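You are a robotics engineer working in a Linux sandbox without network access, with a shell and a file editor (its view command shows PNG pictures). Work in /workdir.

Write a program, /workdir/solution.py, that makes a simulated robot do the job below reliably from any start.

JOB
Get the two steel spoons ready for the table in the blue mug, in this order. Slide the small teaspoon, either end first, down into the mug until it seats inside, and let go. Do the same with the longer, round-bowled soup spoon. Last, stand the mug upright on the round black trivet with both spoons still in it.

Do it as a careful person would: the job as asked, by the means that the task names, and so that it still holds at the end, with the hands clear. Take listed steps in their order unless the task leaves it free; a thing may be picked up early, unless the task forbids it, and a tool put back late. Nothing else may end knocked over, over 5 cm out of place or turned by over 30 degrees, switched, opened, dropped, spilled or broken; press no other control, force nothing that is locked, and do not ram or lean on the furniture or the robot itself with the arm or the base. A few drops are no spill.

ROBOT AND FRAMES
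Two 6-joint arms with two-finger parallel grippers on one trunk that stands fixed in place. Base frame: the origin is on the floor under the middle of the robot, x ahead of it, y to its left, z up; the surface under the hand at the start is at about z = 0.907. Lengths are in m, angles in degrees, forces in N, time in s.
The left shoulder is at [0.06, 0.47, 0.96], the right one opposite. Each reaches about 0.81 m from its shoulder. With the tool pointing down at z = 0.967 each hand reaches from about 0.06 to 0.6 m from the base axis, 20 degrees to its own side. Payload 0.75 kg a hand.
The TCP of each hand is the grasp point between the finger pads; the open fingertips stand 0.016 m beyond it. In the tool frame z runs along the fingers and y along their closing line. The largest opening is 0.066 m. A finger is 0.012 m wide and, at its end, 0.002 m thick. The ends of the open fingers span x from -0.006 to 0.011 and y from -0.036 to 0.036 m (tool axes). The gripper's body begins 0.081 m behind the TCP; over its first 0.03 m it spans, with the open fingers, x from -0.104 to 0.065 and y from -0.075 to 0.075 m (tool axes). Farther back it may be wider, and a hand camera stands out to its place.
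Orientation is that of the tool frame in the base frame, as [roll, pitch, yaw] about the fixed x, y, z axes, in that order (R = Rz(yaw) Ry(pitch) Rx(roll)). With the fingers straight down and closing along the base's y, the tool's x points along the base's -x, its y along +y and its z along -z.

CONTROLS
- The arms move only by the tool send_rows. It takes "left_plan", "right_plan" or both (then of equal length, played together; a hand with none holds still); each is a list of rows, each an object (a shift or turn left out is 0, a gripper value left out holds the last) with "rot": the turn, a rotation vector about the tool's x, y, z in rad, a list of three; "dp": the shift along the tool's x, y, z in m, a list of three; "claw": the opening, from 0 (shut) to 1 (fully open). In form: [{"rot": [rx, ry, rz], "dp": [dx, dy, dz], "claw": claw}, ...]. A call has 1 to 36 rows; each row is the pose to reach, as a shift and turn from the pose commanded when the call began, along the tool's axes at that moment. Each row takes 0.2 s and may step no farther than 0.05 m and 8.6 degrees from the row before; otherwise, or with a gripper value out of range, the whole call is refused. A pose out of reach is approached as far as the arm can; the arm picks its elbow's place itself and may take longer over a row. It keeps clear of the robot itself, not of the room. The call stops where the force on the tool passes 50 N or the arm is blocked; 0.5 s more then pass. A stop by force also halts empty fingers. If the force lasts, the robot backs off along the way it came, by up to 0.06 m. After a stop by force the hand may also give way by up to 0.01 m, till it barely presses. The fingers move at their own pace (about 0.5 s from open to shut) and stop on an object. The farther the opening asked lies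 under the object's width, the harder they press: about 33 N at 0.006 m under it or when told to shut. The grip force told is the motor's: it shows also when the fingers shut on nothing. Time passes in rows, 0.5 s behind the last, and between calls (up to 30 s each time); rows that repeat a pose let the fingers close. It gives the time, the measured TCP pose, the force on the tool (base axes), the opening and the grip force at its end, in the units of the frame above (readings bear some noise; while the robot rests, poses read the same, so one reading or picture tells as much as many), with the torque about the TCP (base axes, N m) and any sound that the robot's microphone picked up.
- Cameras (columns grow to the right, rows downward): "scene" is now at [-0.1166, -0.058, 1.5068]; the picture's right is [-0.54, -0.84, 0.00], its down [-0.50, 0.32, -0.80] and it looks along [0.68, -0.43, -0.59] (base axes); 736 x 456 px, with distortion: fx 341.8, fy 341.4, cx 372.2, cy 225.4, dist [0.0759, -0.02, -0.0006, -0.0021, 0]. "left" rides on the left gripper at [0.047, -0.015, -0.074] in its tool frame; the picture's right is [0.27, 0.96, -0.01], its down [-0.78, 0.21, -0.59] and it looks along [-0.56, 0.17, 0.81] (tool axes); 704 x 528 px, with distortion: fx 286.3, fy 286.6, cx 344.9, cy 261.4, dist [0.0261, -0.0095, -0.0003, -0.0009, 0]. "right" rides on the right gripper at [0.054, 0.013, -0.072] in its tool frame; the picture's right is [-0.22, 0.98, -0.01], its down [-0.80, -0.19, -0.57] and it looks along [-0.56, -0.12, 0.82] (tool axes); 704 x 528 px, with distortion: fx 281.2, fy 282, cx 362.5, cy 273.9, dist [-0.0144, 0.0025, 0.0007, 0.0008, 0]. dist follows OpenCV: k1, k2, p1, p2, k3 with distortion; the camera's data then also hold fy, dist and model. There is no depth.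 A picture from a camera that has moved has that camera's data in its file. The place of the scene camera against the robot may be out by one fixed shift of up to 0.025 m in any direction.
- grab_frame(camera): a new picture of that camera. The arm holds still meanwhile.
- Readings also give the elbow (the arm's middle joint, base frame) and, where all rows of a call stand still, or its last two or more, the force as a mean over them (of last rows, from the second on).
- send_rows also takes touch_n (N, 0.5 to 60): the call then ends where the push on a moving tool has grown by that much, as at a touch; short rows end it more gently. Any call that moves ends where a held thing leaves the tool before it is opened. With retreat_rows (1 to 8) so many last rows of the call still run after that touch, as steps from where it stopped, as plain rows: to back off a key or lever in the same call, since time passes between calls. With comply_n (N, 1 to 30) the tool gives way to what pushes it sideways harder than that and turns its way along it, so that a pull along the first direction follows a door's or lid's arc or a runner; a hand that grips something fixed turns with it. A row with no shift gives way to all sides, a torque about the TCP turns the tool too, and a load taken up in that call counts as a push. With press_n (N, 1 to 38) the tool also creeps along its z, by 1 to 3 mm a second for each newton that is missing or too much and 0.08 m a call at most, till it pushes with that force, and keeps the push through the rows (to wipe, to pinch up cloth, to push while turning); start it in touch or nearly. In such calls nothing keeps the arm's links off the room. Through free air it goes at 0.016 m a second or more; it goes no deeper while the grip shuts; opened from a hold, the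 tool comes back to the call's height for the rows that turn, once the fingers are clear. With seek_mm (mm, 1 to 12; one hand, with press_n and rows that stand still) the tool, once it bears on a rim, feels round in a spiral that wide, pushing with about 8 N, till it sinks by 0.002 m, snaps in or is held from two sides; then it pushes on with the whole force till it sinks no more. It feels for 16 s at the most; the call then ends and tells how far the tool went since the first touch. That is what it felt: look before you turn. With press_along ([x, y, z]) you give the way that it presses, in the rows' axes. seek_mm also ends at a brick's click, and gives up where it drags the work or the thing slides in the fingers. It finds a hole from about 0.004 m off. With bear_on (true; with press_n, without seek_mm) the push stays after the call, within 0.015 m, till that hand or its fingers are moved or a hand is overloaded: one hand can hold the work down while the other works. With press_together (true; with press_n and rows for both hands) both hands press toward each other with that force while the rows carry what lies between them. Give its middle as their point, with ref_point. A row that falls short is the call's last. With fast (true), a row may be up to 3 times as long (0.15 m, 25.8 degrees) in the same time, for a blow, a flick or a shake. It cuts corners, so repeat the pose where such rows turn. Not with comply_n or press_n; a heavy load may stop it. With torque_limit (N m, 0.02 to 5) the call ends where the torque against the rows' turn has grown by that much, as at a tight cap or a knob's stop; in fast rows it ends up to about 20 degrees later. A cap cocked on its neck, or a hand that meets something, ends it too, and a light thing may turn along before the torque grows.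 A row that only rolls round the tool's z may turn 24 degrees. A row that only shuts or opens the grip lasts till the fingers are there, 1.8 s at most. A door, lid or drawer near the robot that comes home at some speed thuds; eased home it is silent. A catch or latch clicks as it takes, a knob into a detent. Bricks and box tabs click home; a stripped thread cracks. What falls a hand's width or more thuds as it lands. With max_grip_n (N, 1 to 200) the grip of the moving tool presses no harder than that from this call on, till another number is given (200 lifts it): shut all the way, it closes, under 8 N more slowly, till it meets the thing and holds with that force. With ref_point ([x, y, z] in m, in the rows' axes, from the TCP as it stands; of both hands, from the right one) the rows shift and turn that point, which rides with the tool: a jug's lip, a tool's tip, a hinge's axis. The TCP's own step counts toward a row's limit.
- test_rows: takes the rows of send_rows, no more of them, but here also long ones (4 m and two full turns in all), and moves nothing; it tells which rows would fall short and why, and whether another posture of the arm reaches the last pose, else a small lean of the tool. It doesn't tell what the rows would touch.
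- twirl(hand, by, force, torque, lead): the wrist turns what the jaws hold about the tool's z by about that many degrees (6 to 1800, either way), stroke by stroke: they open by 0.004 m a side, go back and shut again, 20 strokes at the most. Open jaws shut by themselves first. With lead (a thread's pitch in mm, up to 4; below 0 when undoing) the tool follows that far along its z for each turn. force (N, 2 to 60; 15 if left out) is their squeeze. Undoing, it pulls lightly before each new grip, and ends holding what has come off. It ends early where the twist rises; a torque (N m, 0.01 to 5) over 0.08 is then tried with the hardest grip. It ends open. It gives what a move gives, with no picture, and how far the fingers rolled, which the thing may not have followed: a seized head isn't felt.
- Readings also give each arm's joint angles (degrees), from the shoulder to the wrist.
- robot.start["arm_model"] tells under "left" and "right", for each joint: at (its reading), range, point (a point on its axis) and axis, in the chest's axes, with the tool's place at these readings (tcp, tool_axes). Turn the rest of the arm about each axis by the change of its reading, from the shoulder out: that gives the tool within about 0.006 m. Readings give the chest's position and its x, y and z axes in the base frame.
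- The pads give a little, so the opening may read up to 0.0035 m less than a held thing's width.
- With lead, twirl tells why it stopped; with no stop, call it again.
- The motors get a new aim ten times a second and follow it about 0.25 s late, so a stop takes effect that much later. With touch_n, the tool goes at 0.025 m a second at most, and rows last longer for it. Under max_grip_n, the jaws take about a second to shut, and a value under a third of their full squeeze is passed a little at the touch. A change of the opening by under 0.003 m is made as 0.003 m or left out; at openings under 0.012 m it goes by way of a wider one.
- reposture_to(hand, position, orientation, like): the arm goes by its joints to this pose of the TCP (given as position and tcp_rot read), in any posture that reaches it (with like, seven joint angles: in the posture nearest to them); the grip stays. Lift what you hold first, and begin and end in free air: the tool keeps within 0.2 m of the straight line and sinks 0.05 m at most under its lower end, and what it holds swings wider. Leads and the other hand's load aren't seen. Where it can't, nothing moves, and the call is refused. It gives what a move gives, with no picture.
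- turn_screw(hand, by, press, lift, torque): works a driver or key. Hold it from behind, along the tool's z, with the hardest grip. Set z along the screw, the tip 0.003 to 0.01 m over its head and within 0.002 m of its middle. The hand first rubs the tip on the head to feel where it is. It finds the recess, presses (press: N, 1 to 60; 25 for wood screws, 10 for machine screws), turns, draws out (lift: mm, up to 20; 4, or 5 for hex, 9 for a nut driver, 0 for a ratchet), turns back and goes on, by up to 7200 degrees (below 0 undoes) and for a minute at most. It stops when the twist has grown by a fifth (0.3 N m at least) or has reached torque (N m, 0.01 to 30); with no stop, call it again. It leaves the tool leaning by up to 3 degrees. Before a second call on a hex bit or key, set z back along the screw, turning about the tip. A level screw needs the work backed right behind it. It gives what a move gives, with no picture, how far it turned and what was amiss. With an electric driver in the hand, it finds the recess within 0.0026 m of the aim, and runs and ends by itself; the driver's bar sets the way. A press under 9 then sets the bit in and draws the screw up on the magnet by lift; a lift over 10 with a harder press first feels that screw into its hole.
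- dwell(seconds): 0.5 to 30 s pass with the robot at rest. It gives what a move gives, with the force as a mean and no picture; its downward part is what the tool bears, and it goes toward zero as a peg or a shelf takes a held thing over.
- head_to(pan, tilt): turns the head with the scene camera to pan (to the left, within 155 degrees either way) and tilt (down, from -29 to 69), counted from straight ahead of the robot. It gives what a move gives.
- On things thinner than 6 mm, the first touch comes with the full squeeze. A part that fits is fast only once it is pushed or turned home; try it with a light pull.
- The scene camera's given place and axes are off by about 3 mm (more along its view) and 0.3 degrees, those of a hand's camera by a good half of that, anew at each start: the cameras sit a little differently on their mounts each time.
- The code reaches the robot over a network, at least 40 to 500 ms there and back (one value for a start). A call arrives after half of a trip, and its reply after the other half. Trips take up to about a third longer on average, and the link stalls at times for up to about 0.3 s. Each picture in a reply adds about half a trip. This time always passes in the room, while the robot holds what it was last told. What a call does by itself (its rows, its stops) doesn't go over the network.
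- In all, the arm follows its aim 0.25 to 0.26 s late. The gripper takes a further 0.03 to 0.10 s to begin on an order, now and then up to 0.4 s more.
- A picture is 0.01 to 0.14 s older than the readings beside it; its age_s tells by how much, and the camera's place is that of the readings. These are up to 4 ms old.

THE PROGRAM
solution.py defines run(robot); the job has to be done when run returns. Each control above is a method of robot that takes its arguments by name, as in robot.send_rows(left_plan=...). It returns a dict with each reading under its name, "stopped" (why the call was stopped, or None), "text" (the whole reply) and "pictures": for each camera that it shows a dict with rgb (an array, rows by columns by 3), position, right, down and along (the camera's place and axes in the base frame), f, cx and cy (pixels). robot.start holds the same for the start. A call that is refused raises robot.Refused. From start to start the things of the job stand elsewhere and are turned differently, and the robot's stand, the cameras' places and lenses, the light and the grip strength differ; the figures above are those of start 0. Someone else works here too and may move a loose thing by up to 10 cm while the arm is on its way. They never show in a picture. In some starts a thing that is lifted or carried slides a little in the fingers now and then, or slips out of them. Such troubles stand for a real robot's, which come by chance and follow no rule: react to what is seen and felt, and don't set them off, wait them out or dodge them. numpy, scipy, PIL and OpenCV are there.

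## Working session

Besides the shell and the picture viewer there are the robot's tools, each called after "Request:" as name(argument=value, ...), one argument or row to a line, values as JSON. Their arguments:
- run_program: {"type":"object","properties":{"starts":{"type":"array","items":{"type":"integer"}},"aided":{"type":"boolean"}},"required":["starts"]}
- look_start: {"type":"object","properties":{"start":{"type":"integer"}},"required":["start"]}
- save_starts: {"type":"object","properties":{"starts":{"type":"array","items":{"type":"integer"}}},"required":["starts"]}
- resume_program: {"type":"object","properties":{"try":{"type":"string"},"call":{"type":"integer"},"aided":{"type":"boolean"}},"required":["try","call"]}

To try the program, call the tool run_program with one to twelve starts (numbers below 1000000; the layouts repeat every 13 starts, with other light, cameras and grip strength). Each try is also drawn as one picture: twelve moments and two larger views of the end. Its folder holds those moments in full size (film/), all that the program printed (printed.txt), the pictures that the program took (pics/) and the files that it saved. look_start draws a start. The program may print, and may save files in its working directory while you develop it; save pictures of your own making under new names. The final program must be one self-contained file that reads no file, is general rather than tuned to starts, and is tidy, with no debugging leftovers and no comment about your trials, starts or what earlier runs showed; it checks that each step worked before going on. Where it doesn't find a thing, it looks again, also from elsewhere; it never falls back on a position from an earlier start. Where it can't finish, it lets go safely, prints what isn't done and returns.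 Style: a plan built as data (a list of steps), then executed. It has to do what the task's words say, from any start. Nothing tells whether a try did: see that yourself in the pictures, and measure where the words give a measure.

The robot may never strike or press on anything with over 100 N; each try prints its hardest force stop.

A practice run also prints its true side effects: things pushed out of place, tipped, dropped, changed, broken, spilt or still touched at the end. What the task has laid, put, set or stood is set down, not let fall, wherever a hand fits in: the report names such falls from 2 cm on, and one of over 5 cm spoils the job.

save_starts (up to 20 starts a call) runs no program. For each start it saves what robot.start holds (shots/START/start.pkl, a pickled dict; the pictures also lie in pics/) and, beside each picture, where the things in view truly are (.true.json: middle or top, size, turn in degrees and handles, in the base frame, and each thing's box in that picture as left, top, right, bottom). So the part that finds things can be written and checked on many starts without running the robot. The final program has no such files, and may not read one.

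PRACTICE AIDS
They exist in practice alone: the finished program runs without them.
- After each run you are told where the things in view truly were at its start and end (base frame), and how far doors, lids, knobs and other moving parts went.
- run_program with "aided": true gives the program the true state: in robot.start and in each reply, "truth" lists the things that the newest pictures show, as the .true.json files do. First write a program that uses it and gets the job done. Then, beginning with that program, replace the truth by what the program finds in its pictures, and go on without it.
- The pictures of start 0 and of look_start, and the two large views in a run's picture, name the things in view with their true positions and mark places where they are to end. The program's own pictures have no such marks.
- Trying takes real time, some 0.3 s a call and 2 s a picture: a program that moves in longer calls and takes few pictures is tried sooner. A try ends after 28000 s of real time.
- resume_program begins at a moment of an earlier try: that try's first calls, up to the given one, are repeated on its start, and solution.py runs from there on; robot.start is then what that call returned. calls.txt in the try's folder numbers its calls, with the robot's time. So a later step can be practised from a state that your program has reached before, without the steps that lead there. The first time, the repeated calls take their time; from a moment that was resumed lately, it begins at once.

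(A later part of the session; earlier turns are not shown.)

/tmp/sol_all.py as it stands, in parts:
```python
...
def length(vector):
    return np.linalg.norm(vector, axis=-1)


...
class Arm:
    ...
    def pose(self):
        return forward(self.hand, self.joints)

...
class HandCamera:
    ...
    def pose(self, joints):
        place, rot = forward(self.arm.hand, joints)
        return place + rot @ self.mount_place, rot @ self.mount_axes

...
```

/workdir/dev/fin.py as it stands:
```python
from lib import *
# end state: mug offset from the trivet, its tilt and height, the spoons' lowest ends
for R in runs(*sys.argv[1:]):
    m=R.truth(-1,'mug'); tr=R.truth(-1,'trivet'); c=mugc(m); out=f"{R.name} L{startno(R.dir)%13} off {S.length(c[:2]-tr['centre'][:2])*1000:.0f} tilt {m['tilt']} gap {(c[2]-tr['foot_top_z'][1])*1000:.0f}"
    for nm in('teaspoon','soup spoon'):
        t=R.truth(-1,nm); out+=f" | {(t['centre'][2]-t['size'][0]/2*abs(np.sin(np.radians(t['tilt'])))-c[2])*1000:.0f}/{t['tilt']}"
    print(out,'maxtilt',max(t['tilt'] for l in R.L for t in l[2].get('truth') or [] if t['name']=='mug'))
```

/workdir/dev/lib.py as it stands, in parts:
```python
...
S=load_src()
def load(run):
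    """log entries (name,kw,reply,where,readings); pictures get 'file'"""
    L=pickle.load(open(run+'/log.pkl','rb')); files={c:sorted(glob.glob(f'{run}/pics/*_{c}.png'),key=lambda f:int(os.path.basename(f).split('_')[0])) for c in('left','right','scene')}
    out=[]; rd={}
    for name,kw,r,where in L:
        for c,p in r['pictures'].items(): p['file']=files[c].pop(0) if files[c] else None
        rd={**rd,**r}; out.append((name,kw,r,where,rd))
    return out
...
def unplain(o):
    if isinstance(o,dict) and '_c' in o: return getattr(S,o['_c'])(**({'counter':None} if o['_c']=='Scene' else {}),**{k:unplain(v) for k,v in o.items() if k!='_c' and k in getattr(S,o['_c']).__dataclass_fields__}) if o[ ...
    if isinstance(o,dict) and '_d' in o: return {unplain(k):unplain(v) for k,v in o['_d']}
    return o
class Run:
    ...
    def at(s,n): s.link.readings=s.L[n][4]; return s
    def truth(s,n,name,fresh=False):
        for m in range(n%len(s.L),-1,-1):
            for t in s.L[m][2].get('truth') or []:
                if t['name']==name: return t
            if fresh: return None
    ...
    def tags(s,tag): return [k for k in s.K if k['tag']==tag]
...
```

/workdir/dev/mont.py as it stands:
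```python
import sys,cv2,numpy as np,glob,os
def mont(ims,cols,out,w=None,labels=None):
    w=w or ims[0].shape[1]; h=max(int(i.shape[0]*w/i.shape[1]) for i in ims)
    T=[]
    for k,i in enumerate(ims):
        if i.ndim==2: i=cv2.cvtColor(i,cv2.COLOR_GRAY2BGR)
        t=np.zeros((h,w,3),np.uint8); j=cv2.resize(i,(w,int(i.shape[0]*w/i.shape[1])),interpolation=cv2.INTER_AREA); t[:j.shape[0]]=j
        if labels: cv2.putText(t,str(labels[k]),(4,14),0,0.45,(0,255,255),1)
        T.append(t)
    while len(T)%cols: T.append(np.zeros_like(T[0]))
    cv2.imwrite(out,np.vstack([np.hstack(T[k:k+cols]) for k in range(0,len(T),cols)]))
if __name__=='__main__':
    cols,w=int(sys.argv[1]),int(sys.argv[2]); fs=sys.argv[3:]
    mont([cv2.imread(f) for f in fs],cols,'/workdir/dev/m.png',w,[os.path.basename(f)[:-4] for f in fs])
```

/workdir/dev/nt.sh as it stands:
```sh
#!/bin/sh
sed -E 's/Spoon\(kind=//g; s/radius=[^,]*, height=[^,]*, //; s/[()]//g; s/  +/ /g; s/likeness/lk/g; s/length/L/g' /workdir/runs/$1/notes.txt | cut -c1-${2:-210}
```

Request:
run_program(
  starts=[71,72,73,74,75,76,77,78],
  aided=true,
)

```text
start 71: the program ran to its end; ended at 395 s after 334 calls; force stops 0; side effects: none; picture: runs/032_start71/film.png
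truly, at the start (base frame, m): teaspoon middle [0.558, 0.144, 0.91], turned -142.0 degrees; mug middle [0.383, 0.115, 0.948], turned 88.0 degrees; soup spoon middle [0.492, -0.194, 0.912], turned 82.0 degrees; trivet middle [0.646, -0.083, 0.912], turned 0.0 degrees
truly, at the end (base frame, m): teaspoon middle [0.656, -0.081, 0.983], turned -178.0 degrees; mug middle [0.65, -0.071, 0.965], turned 80.0 degrees; soup spoon middle [0.646, -0.064, 0.996], turned -87.0 degrees; trivet middle [0.646, -0.083, 0.912], turned 0.0 degrees; lid middle [0.6, 0.346, 0.998], turned 93.0 degrees
truly, parts that move: dial turns from 0 (shut) to 355 (open) degrees: 0 at the start, 0 to 0 on the way, 0 at the end; top drawer unit drawer slides from 0 (shut) to 486 (open) mm: 0 at the start, 0 to 0 on the way, 0 at the end; second drawer unit drawer slides from 0 (shut) to 486 (open) mm: 0 at the start, 0 to 0 on the way, 0 at the end
Both spoons are in the mug, and the mug stands on the trivet.

start 72: the program ran to its end; ended at 535 s after 338 calls; force stops 0; side effects: none; picture: runs/032_start72/film.png
truly, at the start (base frame, m): teaspoon middle [0.466, 0.247, 0.924], turned 145.0 degrees; mug middle [0.437, -0.056, 0.969], turned 40.0 degrees; soup spoon middle [0.429, -0.272, 0.926], turned 91.0 degrees; trivet middle [0.649, -0.102, 0.927], turned 85.0 degrees
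truly, at the end (base frame, m): teaspoon middle [0.65, -0.106, 1.002], turned 158.0 degrees; mug middle [0.657, -0.096, 0.988], turned 42.0 degrees; soup spoon middle [0.644, -0.09, 1.017], turned -95.0 degrees; trivet middle [0.649, -0.102, 0.927], turned 85.0 degrees
truly, parts that move: left crockery cupboard door turns from 0 (shut) to 108 (open) degrees: 0 at the start, 0 to 0 on the way, 0 at the end; right crockery cupboard door turns from 0 (shut) to 108 (open) degrees: 0 at the start, 0 to 0 on the way, 0 at the end; dial turns from 0 (shut) to 355 (open) degrees: 0 at the start, 0 to 0 on the way, 0 at the end; top drawer unit drawer slides from 0 (shut) to 492 (open) mm: 0 at the start, 0 to 0 on the way, 0 at the end; second drawer unit drawer slides from 0 (shut) to 492 (open) mm: 0 at the start, 0 to 0 on the way, 0 at the end
While trying to seat the teaspoon in the mug: the teaspoon is no longer where it was
Both spoons are in the mug, and the mug stands on the trivet.

start 73: the program ran to its end; ended at 512 s after 317 calls; force stops 0; side effects: none; picture: runs/032_start73/film.png
truly, at the start (base frame, m): teaspoon middle [0.551, 0.129, 0.917], turned 83.0 degrees; mug middle [0.406, 0.001, 0.959], turned -112.0 degrees; soup spoon middle [0.346, -0.188, 0.919], turned 73.0 degrees; trivet middle [0.597, -0.179, 0.919], turned -79.0 degrees
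truly, at the end (base frame, m): teaspoon middle [0.614, -0.182, 0.992], turned 130.0 degrees; mug middle [0.595, -0.196, 0.977], turned -107.0 degrees; soup spoon middle [0.615, -0.166, 1.007], turned -131.0 degrees; trivet middle [0.597, -0.179, 0.919], turned -79.0 degrees
truly, parts that move: dial turns from 0 (shut) to 355 (open) degrees: 0 at the start, 0 to 0 on the way, 0 at the end; right crockery cupboard door turns from 0 (shut) to 108 (open) degrees: 0 at the start, 0 to 0 on the way, 0 at the end; top drawer unit drawer slides from 0 (shut) to 504 (open) mm: 0 at the start, 0 to 0 on the way, 0 at the end; second drawer unit drawer slides from 0 (shut) to 504 (open) mm: 0 at the start, 0 to 0 on the way, 0 at the end
Both spoons are in the mug, and the mug stands on the trivet.

start 74: the program ran to its end; ended at 401 s after 335 calls; force stops 0; side effects: none; picture: runs/032_start74/film.png
truly, at the start (base frame, m): teaspoon middle [0.372, 0.072, 0.91], turned -4.0 degrees; mug middle [0.547, 0.081, 0.948], turned 161.0 degrees; soup spoon middle [0.341, -0.113, 0.912], turned 156.0 degrees; trivet middle [0.559, -0.159, 0.911], turned -12.0 degrees
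truly, at the end (base frame, m): teaspoon middle [0.568, -0.157, 0.985], turned 155.0 degrees; mug middle [0.536, -0.154, 0.966], turned 169.0 degrees; soup spoon middle [0.554, -0.129, 0.999], turned -90.0 degrees; trivet middle [0.559, -0.159, 0.911], turned -12.0 degrees
truly, parts that move: dial turns from 0 (shut) to 355 (open) degrees: 0 at the start, 0 to 0 on the way, 0 at the end; top drawer unit drawer slides from 0 (shut) to 492 (open) mm: 0 at the start, 0 to 0 on the way, 0 at the end; right crockery cupboard door turns from 0 (shut) to 108 (open) degrees: 0 at the start, 0 to 0 on the way, 0 at the end; second drawer unit drawer slides from 0 (shut) to 492 (open) mm: 0 at the start, 0 to 0 on the way, 0 at the end
Both spoons are in the mug, and the mug stands on the trivet.

start 75: the program ran to its end; ended at 424 s after 305 calls; force stops 0; side effects: none; picture: runs/032_start75/film.png
truly, at the start (base frame, m): teaspoon middle [0.519, 0.135, 0.925], turned -115.0 degrees; mug middle [0.373, 0.035, 0.963], turned -165.0 degrees; soup spoon middle [0.391, -0.218, 0.927], turned -118.0 degrees; trivet middle [0.576, -0.096, 0.927], turned 86.0 degrees; lid middle [0.624, -0.327, 1.013], turned 28.0 degrees; lid middle [0.648, 0.313, 1.013], turned -174.0 degrees; spice jar middle [0.624, -0.327, 0.968], turned 28.0 degrees; spice jar middle [0.648, 0.313, 0.968], turned -174.0 degrees
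truly, at the end (base frame, m): teaspoon middle [0.584, -0.091, 0.997], turned 167.0 degrees; mug middle [0.555, -0.097, 0.979], turned 179.0 degrees; soup spoon middle [0.57, -0.075, 1.009], turned -86.0 degrees; trivet middle [0.576, -0.096, 0.927], turned 86.0 degrees; lid middle [0.624, -0.327, 1.013], turned 28.0 degrees
truly, parts that move: dial turns from 0 (shut) to 355 (open) degrees: 0 at the start, 0 to 0 on the way, 0 at the end; top drawer unit drawer slides from 0 (shut) to 487 (open) mm: 0 at the start, 0 to 0 on the way, 0 at the end; second drawer unit drawer slides from 0 (shut) to 487 (open) mm: 0 at the start, 0 to 0 on the way, 0 at the end
While trying to seat the teaspoon in the mug: the teaspoon is not firmly in the fingers
Both spoons are in the mug, and the mug stands on the trivet.

start 76: the program ran to its end; ended at 618 s after 370 calls; force stops 2, the hardest at 50 N; side effects: none; picture: runs/032_start76/film.png
truly, at the start (base frame, m): teaspoon middle [0.353, 0.086, 0.926], turned 154.0 degrees; mug middle [0.574, 0.022, 0.969], turned 129.0 degrees; soup spoon middle [0.489, -0.365, 0.929], turned -31.0 degrees; trivet middle [0.598, -0.194, 0.928], turned 0.0 degrees
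truly, at the end (base frame, m): teaspoon middle [0.607, -0.194, 1.008], turned 153.0 degrees; mug middle [0.583, -0.181, 0.988], turned 127.0 degrees; soup spoon middle [0.599, -0.171, 1.022], turned -99.0 degrees; trivet middle [0.598, -0.194, 0.928], turned 0.0 degrees
truly, parts that move: dial turns from 0 (shut) to 355 (open) degrees: 0 at the start, 0 to 0 on the way, 0 at the end; top drawer unit drawer slides from 0 (shut) to 482 (open) mm: 0 at the start, 0 to 0 on the way, 0 at the end; right crockery cupboard door turns from 0 (shut) to 108 (open) degrees: 0 at the start, 0 to 0 on the way, 0 at the end; second drawer unit drawer slides from 0 (shut) to 482 (open) mm: 0 at the start, 0 to 0 on the way, 0 at the end; third drawer unit drawer slides from 0 (shut) to 482 (open) mm: 0 at the start, 0 to 0 on the way, 0 at the end
While trying to bring the mug within easy reach: stopped in row 4 (left hand): the force on the tool passed its limit at 50 N (the readings are from after the stop); the commanded pose is now the measured one
Both spoons are in the mug, and the mug stands on the trivet.

start 77: the program ran to its end; ended at 452 s after 334 calls; force stops 0; side effects: none; picture: runs/032_start77/film.png
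truly, at the start (base frame, m): teaspoon middle [0.638, 0.215, 0.925], turned 134.0 degrees; mug middle [0.435, 0.082, 0.969], turned 112.0 degrees; soup spoon middle [0.392, -0.161, 0.927], turned -90.0 degrees; trivet middle [0.612, -0.124, 0.928], turned -19.0 degrees; bag of flour middle [0.603, -0.383, 1.013], turned 120.0 degrees; juice glass middle [0.619, -0.518, 0.963], turned -54.0 degrees
truly, at the end (base frame, m): teaspoon middle [0.608, -0.126, 1.004], turned 156.0 degrees; mug middle [0.596, -0.111, 0.988], turned 95.0 degrees; soup spoon middle [0.613, -0.12, 1.016], turned -150.0 degrees; trivet middle [0.612, -0.124, 0.928], turned -19.0 degrees; bag of flour middle [0.603, -0.383, 1.013], turned 120.0 degrees
truly, parts that move: dial turns from 0 (shut) to 355 (open) degrees: 0 at the start, 0 to 0 on the way, 0 at the end; right crockery cupboard door turns from 0 (shut) to 108 (open) degrees: 0 at the start, 0 to 0 on the way, 0 at the end; top drawer unit drawer slides from 0 (shut) to 504 (open) mm: 0 at the start, 0 to 0 on the way, 0 at the end; second drawer unit drawer slides from 0 (shut) to 504 (open) mm: 0 at the start, 0 to 0 on the way, 0 at the end
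While trying to stand the mug on the trivet: stopped in row 3 (right hand): the held thing left the tool; the commanded pose is now the measured one
Both spoons are in the mug, and the mug stands on the trivet.

start 78: the program ran to its end; ended at 569 s after 366 calls; force stops 0; side effects: mug tipped; picture: runs/032_start78/film.png
truly, at the start (base frame, m): teaspoon middle [0.541, -0.224, 0.913], turned 103.0 degrees; mug middle [0.378, -0.178, 0.952], turned 133.0 degrees; soup spoon middle [0.324, -0.43, 0.916], turned 81.0 degrees; trivet middle [0.574, -0.476, 0.915], turned -106.0 degrees
truly, at the end (base frame, m): teaspoon middle [0.497, -0.249, 0.916], turned -127.0 degrees; mug middle [0.465, -0.273, 0.936], turned 153.0 degrees; soup spoon middle [0.5, -0.233, 0.92], turned -113.0 degrees; trivet middle [0.574, -0.476, 0.915], turned -106.0 degrees
truly, parts that move: dial turns from 0 (shut) to 355 (open) degrees: 0 at the start, 0 to 0 on the way, 0 at the end; top drawer unit drawer slides from 0 (shut) to 512 (open) mm: 0 at the start, 0 to 0 on the way, 0 at the end; second drawer unit drawer slides from 0 (shut) to 512 (open) mm: 0 at the start, 0 to 0 on the way, 0 at the end
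While trying to seat the soup spoon in the mug: stopped in row 4 (right hand): the held thing left the tool; the commanded pose is now the measured one
While trying to stand the mug on the trivet: stopped in row 4 (right hand): the held thing left the tool; the commanded pose is now the measured one
While trying to stand the mug on the trivet: the mug is not firmly in the fingers
While trying to stand the mug on the trivet: the mug is not firmly in the fingers
While trying to stand the mug on the trivet: the mug is not firmly in the fingers
While trying to stand the mug on the trivet: the mug is not firmly in the fingers
While trying to stand the mug on the trivet: the mug is not firmly in the fingers
Not done: stand the mug on the trivet
```

```bash
cd /workdir/dev; python3 fin.py 032; ./nt.sh 032_start78 170 | grep -v -E "watch|refit|in hand" | sed -n '/STEP stand the mug/,$p' | head -24; cat mc.py; python3 - <<'E'
from lib import *
R=Run('032_start78'); k=R.tags('rim')[0]; print(R.truth(0,'trivet'))
for n in range(k['n']-1,k['n']+16):
    t=R.truth(n,'mug'); a=R.at(n).arms['right']; print(n,R.L[n][0][:4],R.L[n][3].split('/')[-3:],round(R.L[n][4]['clock'],1),a.pose[0],a.opening,t['centre'],t['tilt'],t['foot_top_z'])
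E
```

```text
032_start71 L6 off 6 tilt 0 gap 0 | 5/58 | 5/54 maxtilt 6
032_start72 L7 off 9 tilt 0 gap 0 | 6/60 | 6/60 maxtilt 5
032_start73 L8 off 3 tilt 0 gap 0 | 10/126 | 6/59 maxtilt 2
032_start74 L9 off 4 tilt 0 gap 0 | 4/56 | 4/53 maxtilt 2
032_start75 L10 off 3 tilt 0 gap 0 | 5/59 | 5/55 maxtilt 9
032_start76 L11 off 4 tilt 0 gap 0 | 7/57 | 6/55 maxtilt 4
032_start77 L12 off 15 tilt 0 gap 0 | 1/78 | 6/59 maxtilt 2
032_start78 L0 off 216 tilt 89 gap -47 | 25/12 | 37/4 maxtilt 89
222 STEP stand the mug on the trivet
222 mug grip 0.287 MugGriphand='right', azimuth=-0.558, tilt=0.349, side=-1, sag=0.0, first_view=None
224 follow Mugfoot=[ 0.380, -0.191 , 0.908], handle=2.181
226 follow Mugfoot=[ 0.380, -0.190, 0.908], handle=2.181
241 sag 0.006
243 sag 0.006
244 TROUBLE stopped in row 4 right hand: the held thing left the tool; the commanded pose is now the measured one
244 STEP stand back with empty hands
250 observe Mugfoot=[ 0.491, -0.290, 0.906], handle=2.094 [ 0.567 -0.477 0.924] []
250 STEP stand the mug on the trivet
250 mug grip 0.287 MugGriphand='right', azimuth=-0.558, tilt=0.349, side=-1, sag=0.0, first_view=None
253 follow Mugfoot=[ 0.483, -0.303, 0.906], handle=2.094
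257 follow Mugfoot=[ 0.481, -0.303, 0.906], handle=2.094
263 TROUBLE the mug is not firmly in the fingers
263 STEP stand back with empty hands
275 observe Mugfoot=[ 0.481, -0.304, 0.906], handle=1.658 [ 0.567 -0.477 0.924] []
275 STEP stand the mug on the trivet
275 mug grip 0.287 MugGriphand='right', azimuth=-0.558, tilt=0.349, side=-1, sag=0.0, first_view=None
278 follow Mugfoot=[ 0.482, -0.305, 0.906], handle=1.658
282 follow Mugfoot=[ 0.481, -0.304, 0.906], handle=1.658
287 TROUBLE the mug is not firmly in the fingers
287 STEP stand back with empty hands
298 observe Mugfoot=[ 0.491, -0.287, 0.906], handle=2.007 [ 0.567 -0.477 0.924] []
298 STEP stand the mug on the trivet
from lib import *
# mug carries: opening, depth of fingertips under the rim, tilt, clearance
for R in runs(*sys.argv[1:]):
    line=''; lvl=R.truth(0,'mug')['foot_top_z'][0]
    for n,(nm,kw,r,w,rd) in enumerate(R.L):
        if nm!='send_rows': continue
        h='left' if 'left_plan' in kw else 'right'
        t=R.truth(n,'mug',True)
        if ('move_mug' in w or 'set_mug_down' in w) and 0.0<=rd[h+'_grip_width']<0.014 and t and 'sink' not in w and 'ease' not in w:
            p,rot=R.at(n).arms[h].pose
            if not line: line=f"{R.name[1:3]}.{R.name[9:]} {n} t{np.degrees(np.arccos(-rot[2,2])):.0f} F{rd[h+'_grip_force']:.0f}:"; d0=p[2]-t['centre'][2]; line+=f" dep{(t['centre'][2]+t['size'][2]/2-(p+0.016*rot[:,2])[2])*1000:.0f}"
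            line+=f" {rd[h+'_grip_width']*1000:.1f}/{(p[2]-t['centre'][2]-d0)*1000:.0f}/{t['tilt']}/{(t['foot_top_z'][0]-lvl)*1000:.0f}"
        elif line: print(line); line=''
{'name': 'trivet', 'centre': [0.574, -0.476, 0.915], 'size': [0.173, 0.173, 0.017], 'yaw': -106.0, 'tilt': 0, 'foot_top_z': [0.907, 0.924]}
229 send ['creep', 'slide', 'follow'] 369.3 [ 0.359 -0.218  1.012] 0.0278 [0.372, -0.179, 0.952] 0 [0.907, 0.998]
230 send ['creep', 'slide', 'follow'] 370.5 [ 0.362 -0.22   0.995] 0.0278 [0.372, -0.179, 0.952] 0 [0.907, 0.998]
231 send ['move_mug', 'take_mug', 'set_jaws'] 372.2 [ 0.363 -0.22   0.994] 0.0048 [0.373, -0.177, 0.952] 0 [0.907, 0.998]
232 grab ['take_mug', 'look', 'look'] 372.2 [ 0.363 -0.22   0.994] 0.0048 [0.373, -0.177, 0.952] 0 [0.907, 0.998]
233 send ['settle', 'slide', 'follow'] 374.3 [ 0.359 -0.222  1.015] 0.0048 [0.369, -0.18, 0.973] 1 [0.926, 1.019]
234 send ['settle', 'slide', 'follow'] 375.5 [ 0.359 -0.216  1.025] 0.0049 [0.369, -0.174, 0.984] 0 [0.938, 1.029]
235 grab ['carry_mug', 'look', 'look'] 375.5 [ 0.359 -0.216  1.025] 0.0049 [0.369, -0.174, 0.984] 0 [0.938, 1.029]
236 send ['settle', 'slide', 'follow'] 377.6 [ 0.374 -0.238  1.03 ] 0.0049 [0.384, -0.195, 0.989] 1 [0.943, 1.035]
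237 grab ['carry_mug', 'look', 'look'] 377.6 [ 0.374 -0.238  1.03 ] 0.0049 [0.384, -0.195, 0.989] 1 [0.943, 1.035]
238 send ['settle', 'slide', 'follow'] 380.0 [ 0.39  -0.265  1.027] 0.0048 [0.4, -0.223, 0.986] 0 [0.94, 1.032]
239 grab ['carry_mug', 'look', 'look'] 380.0 [ 0.39  -0.265  1.027] 0.0048 [0.4, -0.223, 0.986] 0 [0.94, 1.032]
240 send ['settle', 'slide', 'follow'] 382.1 [ 0.406 -0.29   1.026] 0.0047 [0.418, -0.249, 0.982] 5 [0.932, 1.032]
241 grab ['carry_mug', 'look', 'look'] 382.1 [ 0.406 -0.29   1.026] 0.0047 [0.418, -0.249, 0.981] 5 [0.931, 1.032]
242 send ['settle', 'slide', 'follow'] 384.2 [ 0.419 -0.315  1.027] 0.0046 [0.431, -0.274, 0.983] 4 [0.933, 1.032]
243 grab ['carry_mug', 'look', 'look'] 384.2 [ 0.419 -0.315  1.027] 0.0046 [0.431, -0.274, 0.983] 4 [0.933, 1.032]
244 send ['settle', 'slide', 'follow'] 387.2 [ 0.438 -0.338  1.035] 0.0 [0.464, -0.282, 0.936] 89 [0.877, 0.995]
245 send ['recover', 'step_back', 'set_jaws'] 388.9 [ 0.438 -0.338  1.035] 0.028 [0.464, -0.282, 0.936] 89 [0.877, 0.995]
```

View /workdir/runs/032_start78/film.png

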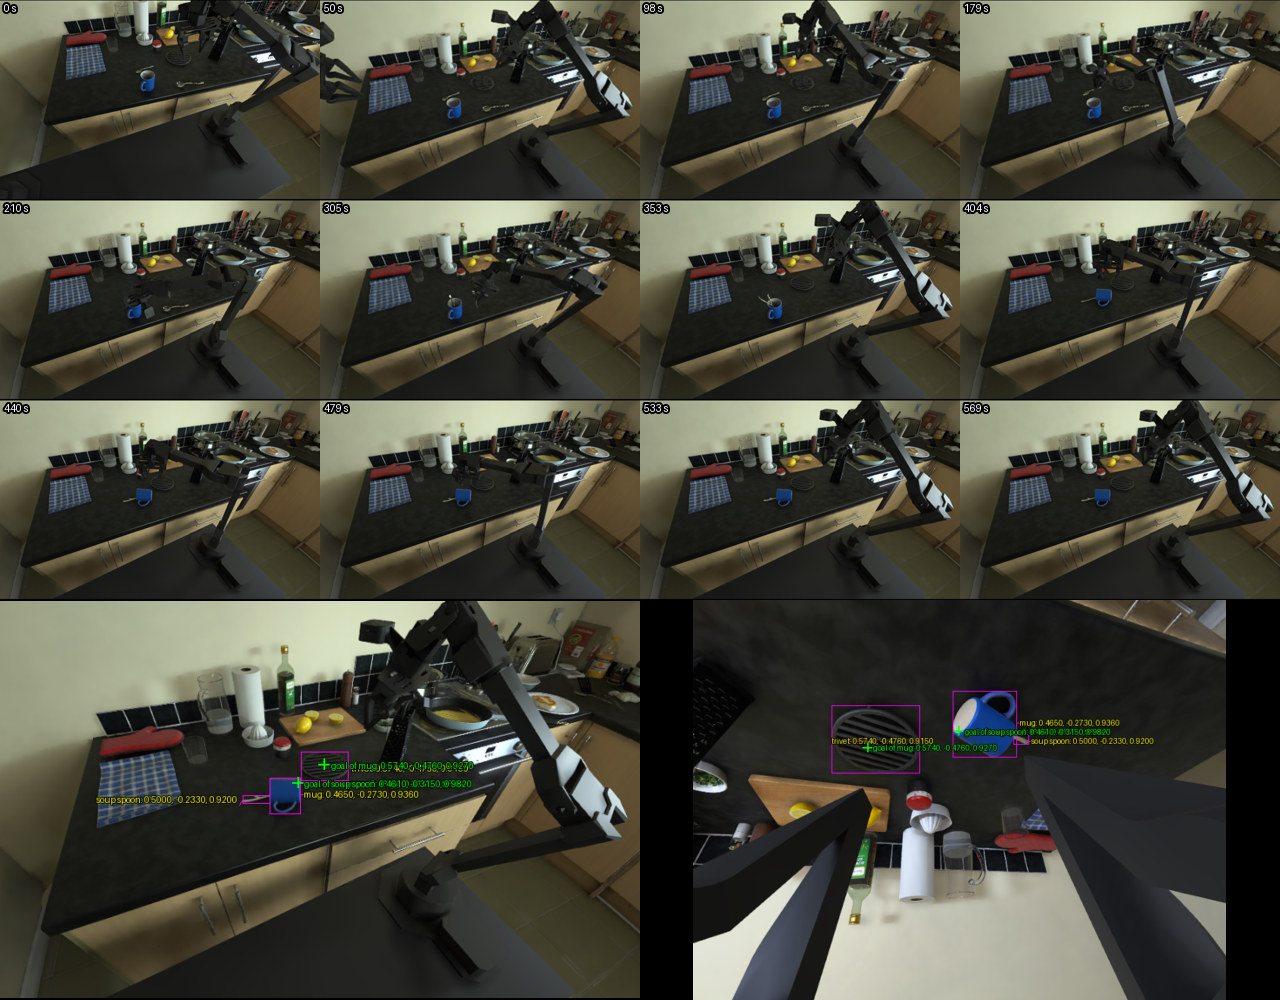

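```bash
cd /workdir/dev; cat > ms.py <<'E'
from lib import *
# every time the mug left the fingers: height before, row, where it came to rest against the hand
N=0
for d in sorted(glob.glob('/workdir/runs/0*_start*')):
    if d.split('/')[-1][:3]<sys.argv[1] or not os.path.exists(d+'/log.pkl'): continue
    try: L=load(d)
    except Exception: continue
    T=None; carried=False
    for n,(nm,kw,r,w,rd) in enumerate(L):
        t=next((t for t in r.get('truth') or [] if t['name']=='mug'),None)
        if n==0 and t: lvl=t['foot_top_z'][0]
        if nm=='send_rows' and ('carry_mug' in w or 'set_mug_down' in w) and T and t:
            carried=True; h='left' if 'left_plan' in kw else 'right'; p=L[n-1][4]
            if 0.002<p[h+'_grip_width']<0.014 and (rd[h+'_grip_width']<0.002 or 'left the tool' in (r.get('stopped') or '')):
                rot=S.Rotation.from_euler('xyz',rd[h+'_tcp_rot'],degrees=True).as_matrix(); y=rot[:,1]; x=np.cross(y,S.UP)
                a=np.array(T['centre'])-p[h+'_position']; b=np.array(t['centre'])-rd[h+'_position']; sg=np.sign(a@y)
                print(d.split('/')[-1],n,'h',round((T['foot_top_z'][0]-lvl)*1000),'dz',round((rd[h+'_position'][2]-p[h+'_position'][2])*1000),'tilt',T['tilt'],'->',t['tilt'],'end',round((t['foot_top_z'][0]-lvl)*1000),'tool',round(np.degrees(np.arccos(-rot[2,2]))),'away',round((b-a)@y*sg*1000),'fwd',round((b-a)@x*1000),'dyaw',round(t['yaw']-T['yaw']),(r.get('stopped') or '')[8:17],'of',len(kw[h+'_plan']),'size',np.round(np.array(T['size'])*1000)[1:])
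        T=t or T
    N+=carried
print(N,'runs with a carry')
E
python3 ms.py 010; python3 mc.py 032 | cut -c1-330
```

```text
018_start9 93 h 0 dz 30 tilt 1 -> 0 end 0 tool 38 away -4 fwd 1 dyaw -5 in row 4  of 4 size [82. 92.]
018_start9 329 h -13 dz -5 tilt 18 -> 0 end 0 tool 19 away 19 fwd 6 dyaw 7 in row 4  of 4 size [82. 92.]
021_start40 90 h 0 dz 25 tilt 0 -> 0 end 0 tool 16 away -6 fwd 3 dyaw 0 in row 4  of 4 size [ 80. 100.]
028_start44 319 h 26 dz 18 tilt 1 -> 0 end 0 tool 29 away -15 fwd 1 dyaw 349 in row 4  of 4 size [82. 94.]
031_start69 279 h -9 dz 20 tilt 13 -> 0 end 0 tool 20 away -30 fwd -14 dyaw 346 in row 5  of 5 size [72. 98.]
032_start77 274 h 9 dz 33 tilt 1 -> 0 end 0 tool 44 away -13 fwd 11 dyaw -15 in row 3  of 3 size [ 74. 100.]
032_start78 244 h 26 dz 8 tilt 4 -> 89 end -30 tool 18 away 18 fwd 3 dyaw 22 in row 4  of 4 size [75. 91.]
64 runs with a carry
32.71 284 t47 F33: dep22 10.5/0/0/0 10.5/1/1/11 10.5/-0/0/30 8.5/2/6/30 8.5/3/6/25 8.5/3/6/24 8.5/3/6/22 8.5/3/6/33 8.5/2/6/46 8.5/2/6/47 8.5/1/5/43 8.5/3/5/35 8.5/2/6/39 8.5/2/5/41
32.72 292 t47 F27: dep17 9.2/0/0/0 7.9/2/4/11 7.8/1/4/27 7.8/0/4/32 7.8/2/4/35 7.8/1/4/42 7.8/1/4/44 7.8/2/4/41 7.8/2/4/38 7.8/2/3/35 7.8/3/4/36 7.8/2/4/43 7.8/3/4/41
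32.73 266 t31 F33: dep14 4.9/0/0/-1 4.9/-1/2/5 4.9/0/0/27 4.9/1/1/33 4.9/0/1/27 4.9/1/1/30 4.9/0/1/35 4.9/0/1/50 4.9/1/1/52 4.9/0/0/44 4.9/0/1/41 4.9/1/1/46 4.9/0/1/37 4.9/0/1/46
32.74 79 t38 F33: dep23 6.7/0/1/0 6.7/-0/2/15 6.7/1/1/28 6.7/0/2/34 6.7/1/1/30 6.7/1/1/31 6.5/1/1/36 6.5/1/1/45 6.5/0/1/40
32.74 295 t20 F33: dep16 5.1/0/0/0 5.1/0/2/31 5.1/-0/1/43 5.1/-0/1/47 5.1/0/0/49 5.1/0/1/49 5.1/1/1/45 5.1/1/1/48 5.1/1/1/45
32.75 257 t38 F33: dep22 5.6/0/5/-4 4.8/2/6/11 4.8/2/7/22 4.5/2/8/31 4.5/2/7/32 4.5/2/7/41 4.5/2/8/47 4.5/2/8/48 4.5/2/7/46 4.5/2/7/42 4.5/2/8/46
32.76 82 t50 F32: dep12 6.2/0/1/-1 6.2/-1/2/-1 6.2/-1/2/-1 6.2/-1/2/1 5.9/-1/2/-1
32.76 120 t47 F32: dep17 7.6/0/0/0 7.3/1/1/12 7.3/1/2/25 7.3/1/2/29 7.3/1/2/26 7.3/1/2/27 7.3/1/2/29 7.3/2/2/30 7.3/2/2/29 7.3/2/2/28
32.76 320 t30 F32: dep22 5.1/0/1/-1 5.1/1/1/15 5.1/-1/2/26 5.1/-2/3/33 5.1/-1/2/41 5.1/-2/3/51 5.1/-2/2/46 5.1/-2/2/42 5.1/-2/3/46 5.1/-2/2/42 5.1/-2/2/38 5.1/-2/2/38 5.1/-2/2/43
32.77 271 t43 F33: dep15 7.3/0/1/-1 7.3/0/1/9 0.0/45/0/0
32.77 290 t38 F33: dep12 5.1/0/0/0 5.1/1/2/3 5.1/-0/0/26 5.1/-0/1/32 5.1/-1/1/31 5.1/0/0/34 5.1/1/1/47 5.1/0/0/50 5.1/1/1/48 5.1/1/0/42 5.1/1/0/42 5.1/2/1/35 5.1/2/0/39
32.78 231 t20 F21: dep19 4.8/0/0/0 4.8/0/1/19 4.9/-0/0/31 4.9/-1/1/36 4.8/-0/0/33 4.7/3/5/25 4.6/2/4/26 0.0/57/89/-30
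32.78 263 t20 F17: dep8 0.0/0/77/-30
32.78 287 t20 F17: dep3 0.0/0/89/-30
32.78 310 t20 F15: dep1 0.0/0/89/-29
32.78 332 t20 F17: dep8 0.0/0/78/-31
32.78 355 t20 F16: dep3 0.0/0/89/-30
```

```bash
cd /workdir/dev; ./nt.sh 032_start76 170 | grep -v -E "watch|refit|in hand" | sed -n 2,16p; python3 - <<'E'
from lib import *
R=Run('032_start76')
for m in [n for n,l in enumerate(R.L) if l[2].get('stopped')]:
  for n in range(m-6,m+4):
    if R.L[n][0]!='send_rows': continue
    t=R.truth(n,'mug'); a=R.at(n).arms['left']; print(n,R.L[n][3].split('/')[-4:-2],a.pose[0],np.round(a.joints/S.DEG),R.L[n][4]['left_contact_force'],a.opening,t['tilt'],t['foot_top_z'],(R.L[n][2].get('stopped') or '')[:20])
E
```

```text
69 observe Mugfoot=[0.585 , 0.004, 0.917], handle=2.181 [ 0.596 -0.197 0.935] [teaspoon, tip=[0.286, 0.115, 0.917], yaw=2.689, L=0.149, lk=0.884, soup, tip=[ 0.568, -0.41
69 STEP bring the mug within easy reach
69 mug grip 6.319 MugGriphand='left', azimuth=-0.977, tilt=0.872, side=-1, sag=0.0, first_view=None
71 follow Mugfoot=[0.584, 0.004, 0.918], handle=2.181
73 follow Mugfoot=[0.585, 0.004, 0.918], handle=2.181
86 TROUBLE stopped in row 4 left hand: the force on the tool passed its limit at 50 N the readings are from after the stop; the commanded pose is now the measured one
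86 STEP stand back with empty hands
107 observe Mugfoot=[0.575, 0.016, 0.917], handle=2.094 [ 0.596 -0.197 0.935] [teaspoon, tip=[0.281, 0.119, 0.917], yaw=2.675, L=0.151, lk=0.879, soup, tip=[ 0.568, -0.41
107 STEP bring the mug within easy reach
107 mug grip 4.691 MugGriphand='left', azimuth=-0.977, tilt=0.820, side=-1, sag=0.0, first_view=None
109 follow Mugfoot=[0.575 , 0.015, 0.918 ], handle=2.094
113 follow Mugfoot=[0.578 , 0.015, 0.917], handle=2.094
156 down [ 0.000 -0.000 -0.000]
169 observe Mugfoot=[ 0.398 , -0.080, 0.917], handle=2.007 [ 0.596 -0.197 0.935] [teaspoon, tip=[0.282 , 0.119, 0.917], yaw=2.673, L=0.152, lk=0.848, soup, tip=[ 0.568, -
169 STEP seat the teaspoon in the mug
80 ['take_mug', 'creep'] [ 0.549 -0.01   1.041] [-41.  38.  50. -17.  42.  22.] [3.3, -2.4, 3.8] 0.0281 0 [0.919, 1.02] 
81 ['take_mug', 'creep'] [ 0.55  -0.015  1.017] [-42.  40.  50. -17.  42.  22.] [-19.8, 17.4, -4.1] 0.0281 0 [0.919, 1.02] 
82 ['bring_mug_near', 'move_mug'] [ 0.55  -0.016  1.018] [-42.  41.  50. -17.  42.  22.] [-25.3, 22.1, -0.2] 0.0062 1 [0.918, 1.02] 
84 ['carry_mug', 'settle'] [ 0.546 -0.012  1.018] [-42.  40.  49. -16.  45.  21.] [35.7, -31.4, 0.3] 0.0062 2 [0.918, 1.023] 
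85 ['carry_mug', 'settle'] [ 0.546 -0.011  1.018] [-42.  40.  49. -15.  45.  20.] [13.1, -11.8, 0.0] 0.0062 2 [0.918, 1.023] 
86 ['carry_mug', 'settle'] [ 0.547 -0.009  1.02 ] [-41.  40.  49. -16.  45.  20.] [-10.6, 9.1, -6.5] 0.0062 2 [0.92, 1.024] stopped in row 4 (le
87 ['carry_mug', 'settle'] [ 0.542 -0.003  1.018] [-41.  38.  54. -16.  43.  21.] [-0.6, 1.0, -1.5] 0.0059 2 [0.918, 1.023] stopped in row 4 (le
88 ['recover', 'sink'] [ 0.543 -0.003  1.018] [-41.  38.  54. -16.  43.  21.] [14.8, -11.1, 8.0] 0.0059 1 [0.918, 1.023] 
89 ['recover', 'sink'] [ 0.543 -0.004  1.018] [-41.  38.  54. -16.  42.  21.] [16.1, -12.2, 8.8] 0.0059 1 [0.918, 1.022] 
81 ['take_mug', 'creep'] [ 0.55  -0.015  1.017] [-42.  40.  50. -17.  42.  22.] [-19.8, 17.4, -4.1] 0.0281 0 [0.919, 1.02] 
82 ['bring_mug_near', 'move_mug'] [ 0.55  -0.016  1.018] [-42.  41.  50. -17.  42.  22.] [-25.3, 22.1, -0.2] 0.0062 1 [0.918, 1.02] 
84 ['carry_mug', 'settle'] [ 0.546 -0.012  1.018] [-42.  40.  49. -16.  45.  21.] [35.7, -31.4, 0.3] 0.0062 2 [0.918, 1.023] 
85 ['carry_mug', 'settle'] [ 0.546 -0.011  1.018] [-42.  40.  49. -15.  45.  20.] [13.1, -11.8, 0.0] 0.0062 2 [0.918, 1.023] 
86 ['carry_mug', 'settle'] [ 0.547 -0.009  1.02 ] [-41.  40.  49. -16.  45.  20.] [-10.6, 9.1, -6.5] 0.0062 2 [0.92, 1.024] stopped in row 4 (le
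87 ['carry_mug', 'settle'] [ 0.542 -0.003  1.018] [-41.  38.  54. -16.  43.  21.] [-0.6, 1.0, -1.5] 0.0059 2 [0.918, 1.023] stopped in row 4 (le
88 ['recover', 'sink'] [ 0.543 -0.003  1.018] [-41.  38.  54. -16.  43.  21.] [14.8, -11.1, 8.0] 0.0059 1 [0.918, 1.023] 
89 ['recover', 'sink'] [ 0.543 -0.004  1.018] [-41.  38.  54. -16.  42.  21.] [16.1, -12.2, 8.8] 0.0059 1 [0.918, 1.022] 
90 ['recover', 'sink'] [ 0.543 -0.004  1.017] [-41.  38.  54. -17.  42.  21.] [14.4, -12.8, 9.1] 0.0059 1 [0.918, 1.021] 
```

```bash
cd /workdir/dev; for f in ../runs/02[89]*/notes.txt ../runs/03*/notes.txt; do s=$(grep " sag " $f | awk '{printf "%s:%s ",$1,$3}'); [ -n "$s" ] && echo $(basename $(dirname $f)) $s; done; python3 mc.py 018 019 020 021 022 028 029 030 031 2>/dev/null | python3 -c "
import sys
n=0
for l in sys.stdin:
    w=l.split(); v=[x.split('/') for x in w[5:]]; n+=1
    if v and max(abs(float(x[1])) for x in v)>=4: print(l[:300].rstrip())
print(n)"
```

```text
028_start44 343:0.006 345:0.006 347:0.006
028_start46 243:0.006 245:0.006 247:0.006 249:0.006 251:0.006 253:0.006 255:0.006 258:0.006 260:0.006
029_start51 268:0.01 270:0.01 272:0.01 274:0.01 276:0.01 278:0.012 280:0.012 282:0.012 284:0.012 286:0.016
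030_start54 262:0.006 264:0.006 266:0.006 268:0.006 270:0.006 272:0.006 274:0.006 276:0.006
030_start61 100:0.012 102:0.012 104:0.012 106:0.012 108:0.01 110:0.01 112:0.012
031_start69 278:0.018
032_start78 241:0.006 243:0.006
18.2 80 t30 F22: dep24 6.8/0/0/0 6.8/2/2/21 6.8/2/2/8 6.8/2/2/24 6.8/2/2/30 6.0/5/9/16 6.0/4/9/19 6.0/4/9/18
18.2 311 t30 F22: dep19 5.6/0/0/0 6.0/8/8/15 6.0/8/8/14 6.0/8/8/12 6.0/8/8/24 6.0/7/7/36 6.0/8/8/30 6.0/8/8/29 6.0/8/8/28 6.0/7/8/35 6.0/6/8/39 6.0/7/8/40 5.2/11/10/28
18.6 297 t45 F33: dep19 6.9/0/4/-1 6.7/4/3/19 6.7/5/3/-1 6.7/4/4/27 6.7/5/4/29 6.7/3/4/26 6.7/5/4/24 6.7/5/3/29 6.7/4/4/46 6.7/4/4/47 6.7/3/6/69 6.7/4/4/48 6.7/4/4/36 6.7/4/4/47 6.7/3/4/45
18.9 92 t38 F33: dep22 6.8/0/1/0 0.0/30/0/0
18.9 303 t19 F33: dep24 4.8/0/2/0 4.8/-0/2/22 4.8/-0/2/25 3.9/27/5/20 3.9/29/6/19 3.9/28/6/20 3.9/29/6/14 3.9/28/6/14 3.9/29/6/16 3.6/31/4/14
18.9 323 t20 F34: dep-3 3.7/0/0/18 3.6/-0/0/18 3.6/-0/0/17 3.6/5/5/8 3.9/13/16/-12 4.1/15/18/-13 0.0/17/0/0
19.30 225 t20 F33: dep15 4.7/0/0/0 4.7/1/1/28 4.7/1/1/20 4.7/1/1/28 4.7/2/2/27 4.7/2/2/25 4.7/3/1/30 4.7/2/1/39 4.7/3/2/45 4.7/3/2/45 4.7/3/2/47 4.7/3/2/50 4.7/4/2/43 4.7/3/1/41
19.33 272 t45 F33: dep14 7.0/0/1/0 5.5/5/8/9 5.5/4/8/12 5.5/3/8/14 5.5/3/8/22 5.5/4/8/24 5.5/3/7/50 5.5/2/8/49 5.5/3/8/42 5.5/4/8/38 5.5/4/7/37 5.5/4/7/38 5.5/5/7/38 5.5/4/8/38
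20.26 241 t20 F21: dep20 4.9/0/0/0 4.6/2/4/12 4.6/2/3/23 4.6/1/2/31 4.6/1/2/26 5.7/23/12/-2 5.4/22/12/-5 5.4/22/12/-6 5.4/22/13/-4 5.4/22/13/7 5.4/22/13/8 5.4/22/13/7 5.4/21/13/9 5.4/21/13/8 5.4/21/12/9
21.9 79 t30 F33: dep21 5.3/0/0/0 5.1/1/2/10 5.1/0/1/27 5.1/1/2/33 4.9/2/3/23 4.9/3/4/23 4.8/3/4/37 4.8/4/4/36 4.8/3/4/32
21.36 271 t29 F25: dep28 4.7/0/6/-4 4.3/2/6/18 4.0/2/8/28 4.0/2/8/31 4.0/2/7/31 4.0/2/7/45 4.0/2/7/49 4.0/1/7/42 4.0/2/9/42 4.0/3/12/39 4.0/4/12/36
21.40 88 t20 F24: dep10 5.0/0/0/0 0.0/25/0/0
28.44 314 t31 F26: dep24 6.0/0/1/0 6.0/2/2/13 6.0/2/1/25 0.0/45/0/0
28.45 250 t45 F33: dep17 7.0/0/2/0 5.5/4/6/1 5.5/3/6/23 5.5/2/7/30 5.5/2/7/25 5.5/2/6/28 5.5/2/7/27 5.5/3/6/27 5.5/3/7/40 5.5/2/7/51 5.5/2/6/45 5.5/2/6/45 5.5/2/6/43 5.5/3/6/41 5.5/2/6/33 5.5/3/6/36 5.5/3/6/37 5.5/3/6/36 5.5/2/6/41
29.50 79 t50 F32: dep14 5.9/0/2/-2 5.9/-0/2/10 5.9/-0/2/23 5.9/1/3/31 5.9/1/2/25 5.9/1/3/29 5.9/0/3/27 5.3/4/6/20 5.3/4/6/24 5.3/4/6/22
29.51 264 t38 F31: dep16 6.5/0/1/-1 3.7/15/2/-2 3.7/16/1/9 3.7/15/1/31 3.7/16/1/26 3.7/16/1/31 3.7/15/1/47 3.7/16/1/43 3.7/17/1/41 3.7/17/1/49 3.7/17/1/41 3.4/24/4/33
30.56 305 t20 F33: dep24 4.1/0/3/0 4.1/-0/3/26 3.8/2/3/34 3.8/2/3/33 3.8/2/3/34 3.8/2/4/32 3.8/3/3/34 3.8/4/3/32 3.8/3/4/45 3.8/4/3/52 3.8/4/3/52 3.8/4/4/48 3.8/3/3/44 3.8/3/3/44
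30.61 95 t19 F33: dep29 5.5/0/1/0 5.5/1/1/26 5.3/11/5/21 5.1/12/5/29 5.1/11/4/32 5.1/12/4/29 5.1/12/4/28 5.1/12/4/28 5.1/12/4/27
31.69 271 t20 F32: dep17 4.0/0/0/0 4.0/0/0/22 4.0/1/1/27 3.4/28/13/-9 0.0/51/0/0
83
```

```bash
cd /workdir/dev; cat > sg.py <<'E'
from lib import *
from itertools import combinations
A=[]
for d in sorted(glob.glob('/workdir/runs/0*_start*')):
    if d.split('/')[-1][:3]<'019' or not os.path.exists(d+'/kept.pkl'): continue
    for k in pickle.load(open(d+'/kept.pkl','rb')):
        if k['tag']!='observe' or not k['more']: continue
        s={c:m.foot for c,m in unplain(k['more'][0]).items() if m} if '_d' in k['more'][0] else {}
        gaps=sorted(round(1000*S.length(a-b)) for a,b in combinations(s.values(),2))
        A.append(gaps)
        if len(s)<3 or gaps[-1]>22: print(d.split('/')[-1],k['n'],list(s),gaps)
print(len(A),np.percentile([g[0] for g in A if g],[50,90,99,100]))
E
python3 sg.py
```

```text
Traceback (most recent call last):
  File "/workdir/dev/sg.py", line 6, in <module>
    for k in pickle.load(open(d+'/kept.pkl','rb')):
             ~~~~~~~~~~~^^^^^^^^^^^^^^^^^^^^^^^^^^
EOFError: Ran out of input
```

```bash
cd /workdir/dev; sed -i "s/or not os.path.exists(d+'\/kept.pkl')/or not os.path.exists(d+'\/kept.pkl') or not os.path.getsize(d+'\/kept.pkl')/" sg.py; python3 sg.py
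```

```text
019_start27 338 ['scene', 'right', 'left'] [5, 20, 24]
029_start58 69 ['scene', 'right', 'left'] [2, 23, 23]
029_start58 115 ['scene', 'right', 'left'] [3, 23, 24]
029_start58 171 ['scene', 'right', 'left'] [3, 23, 23]
029_start58 181 ['scene', 'right', 'left'] [3, 23, 23]
029_start58 248 ['scene', 'right', 'left'] [2, 22, 23]
029_start58 316 ['scene', 'right', 'left'] [5, 25, 30]
032_start78 250 ['scene', 'left'] [41]
032_start78 275 ['scene', 'left'] [24]
032_start78 298 ['scene', 'left'] [40]
032_start78 321 ['scene', 'left'] [26]
032_start78 343 ['scene', 'left'] [24]
032_start78 366 ['scene', 'left'] [43]
381 [ 2.   3.  24.4 43. ]
```

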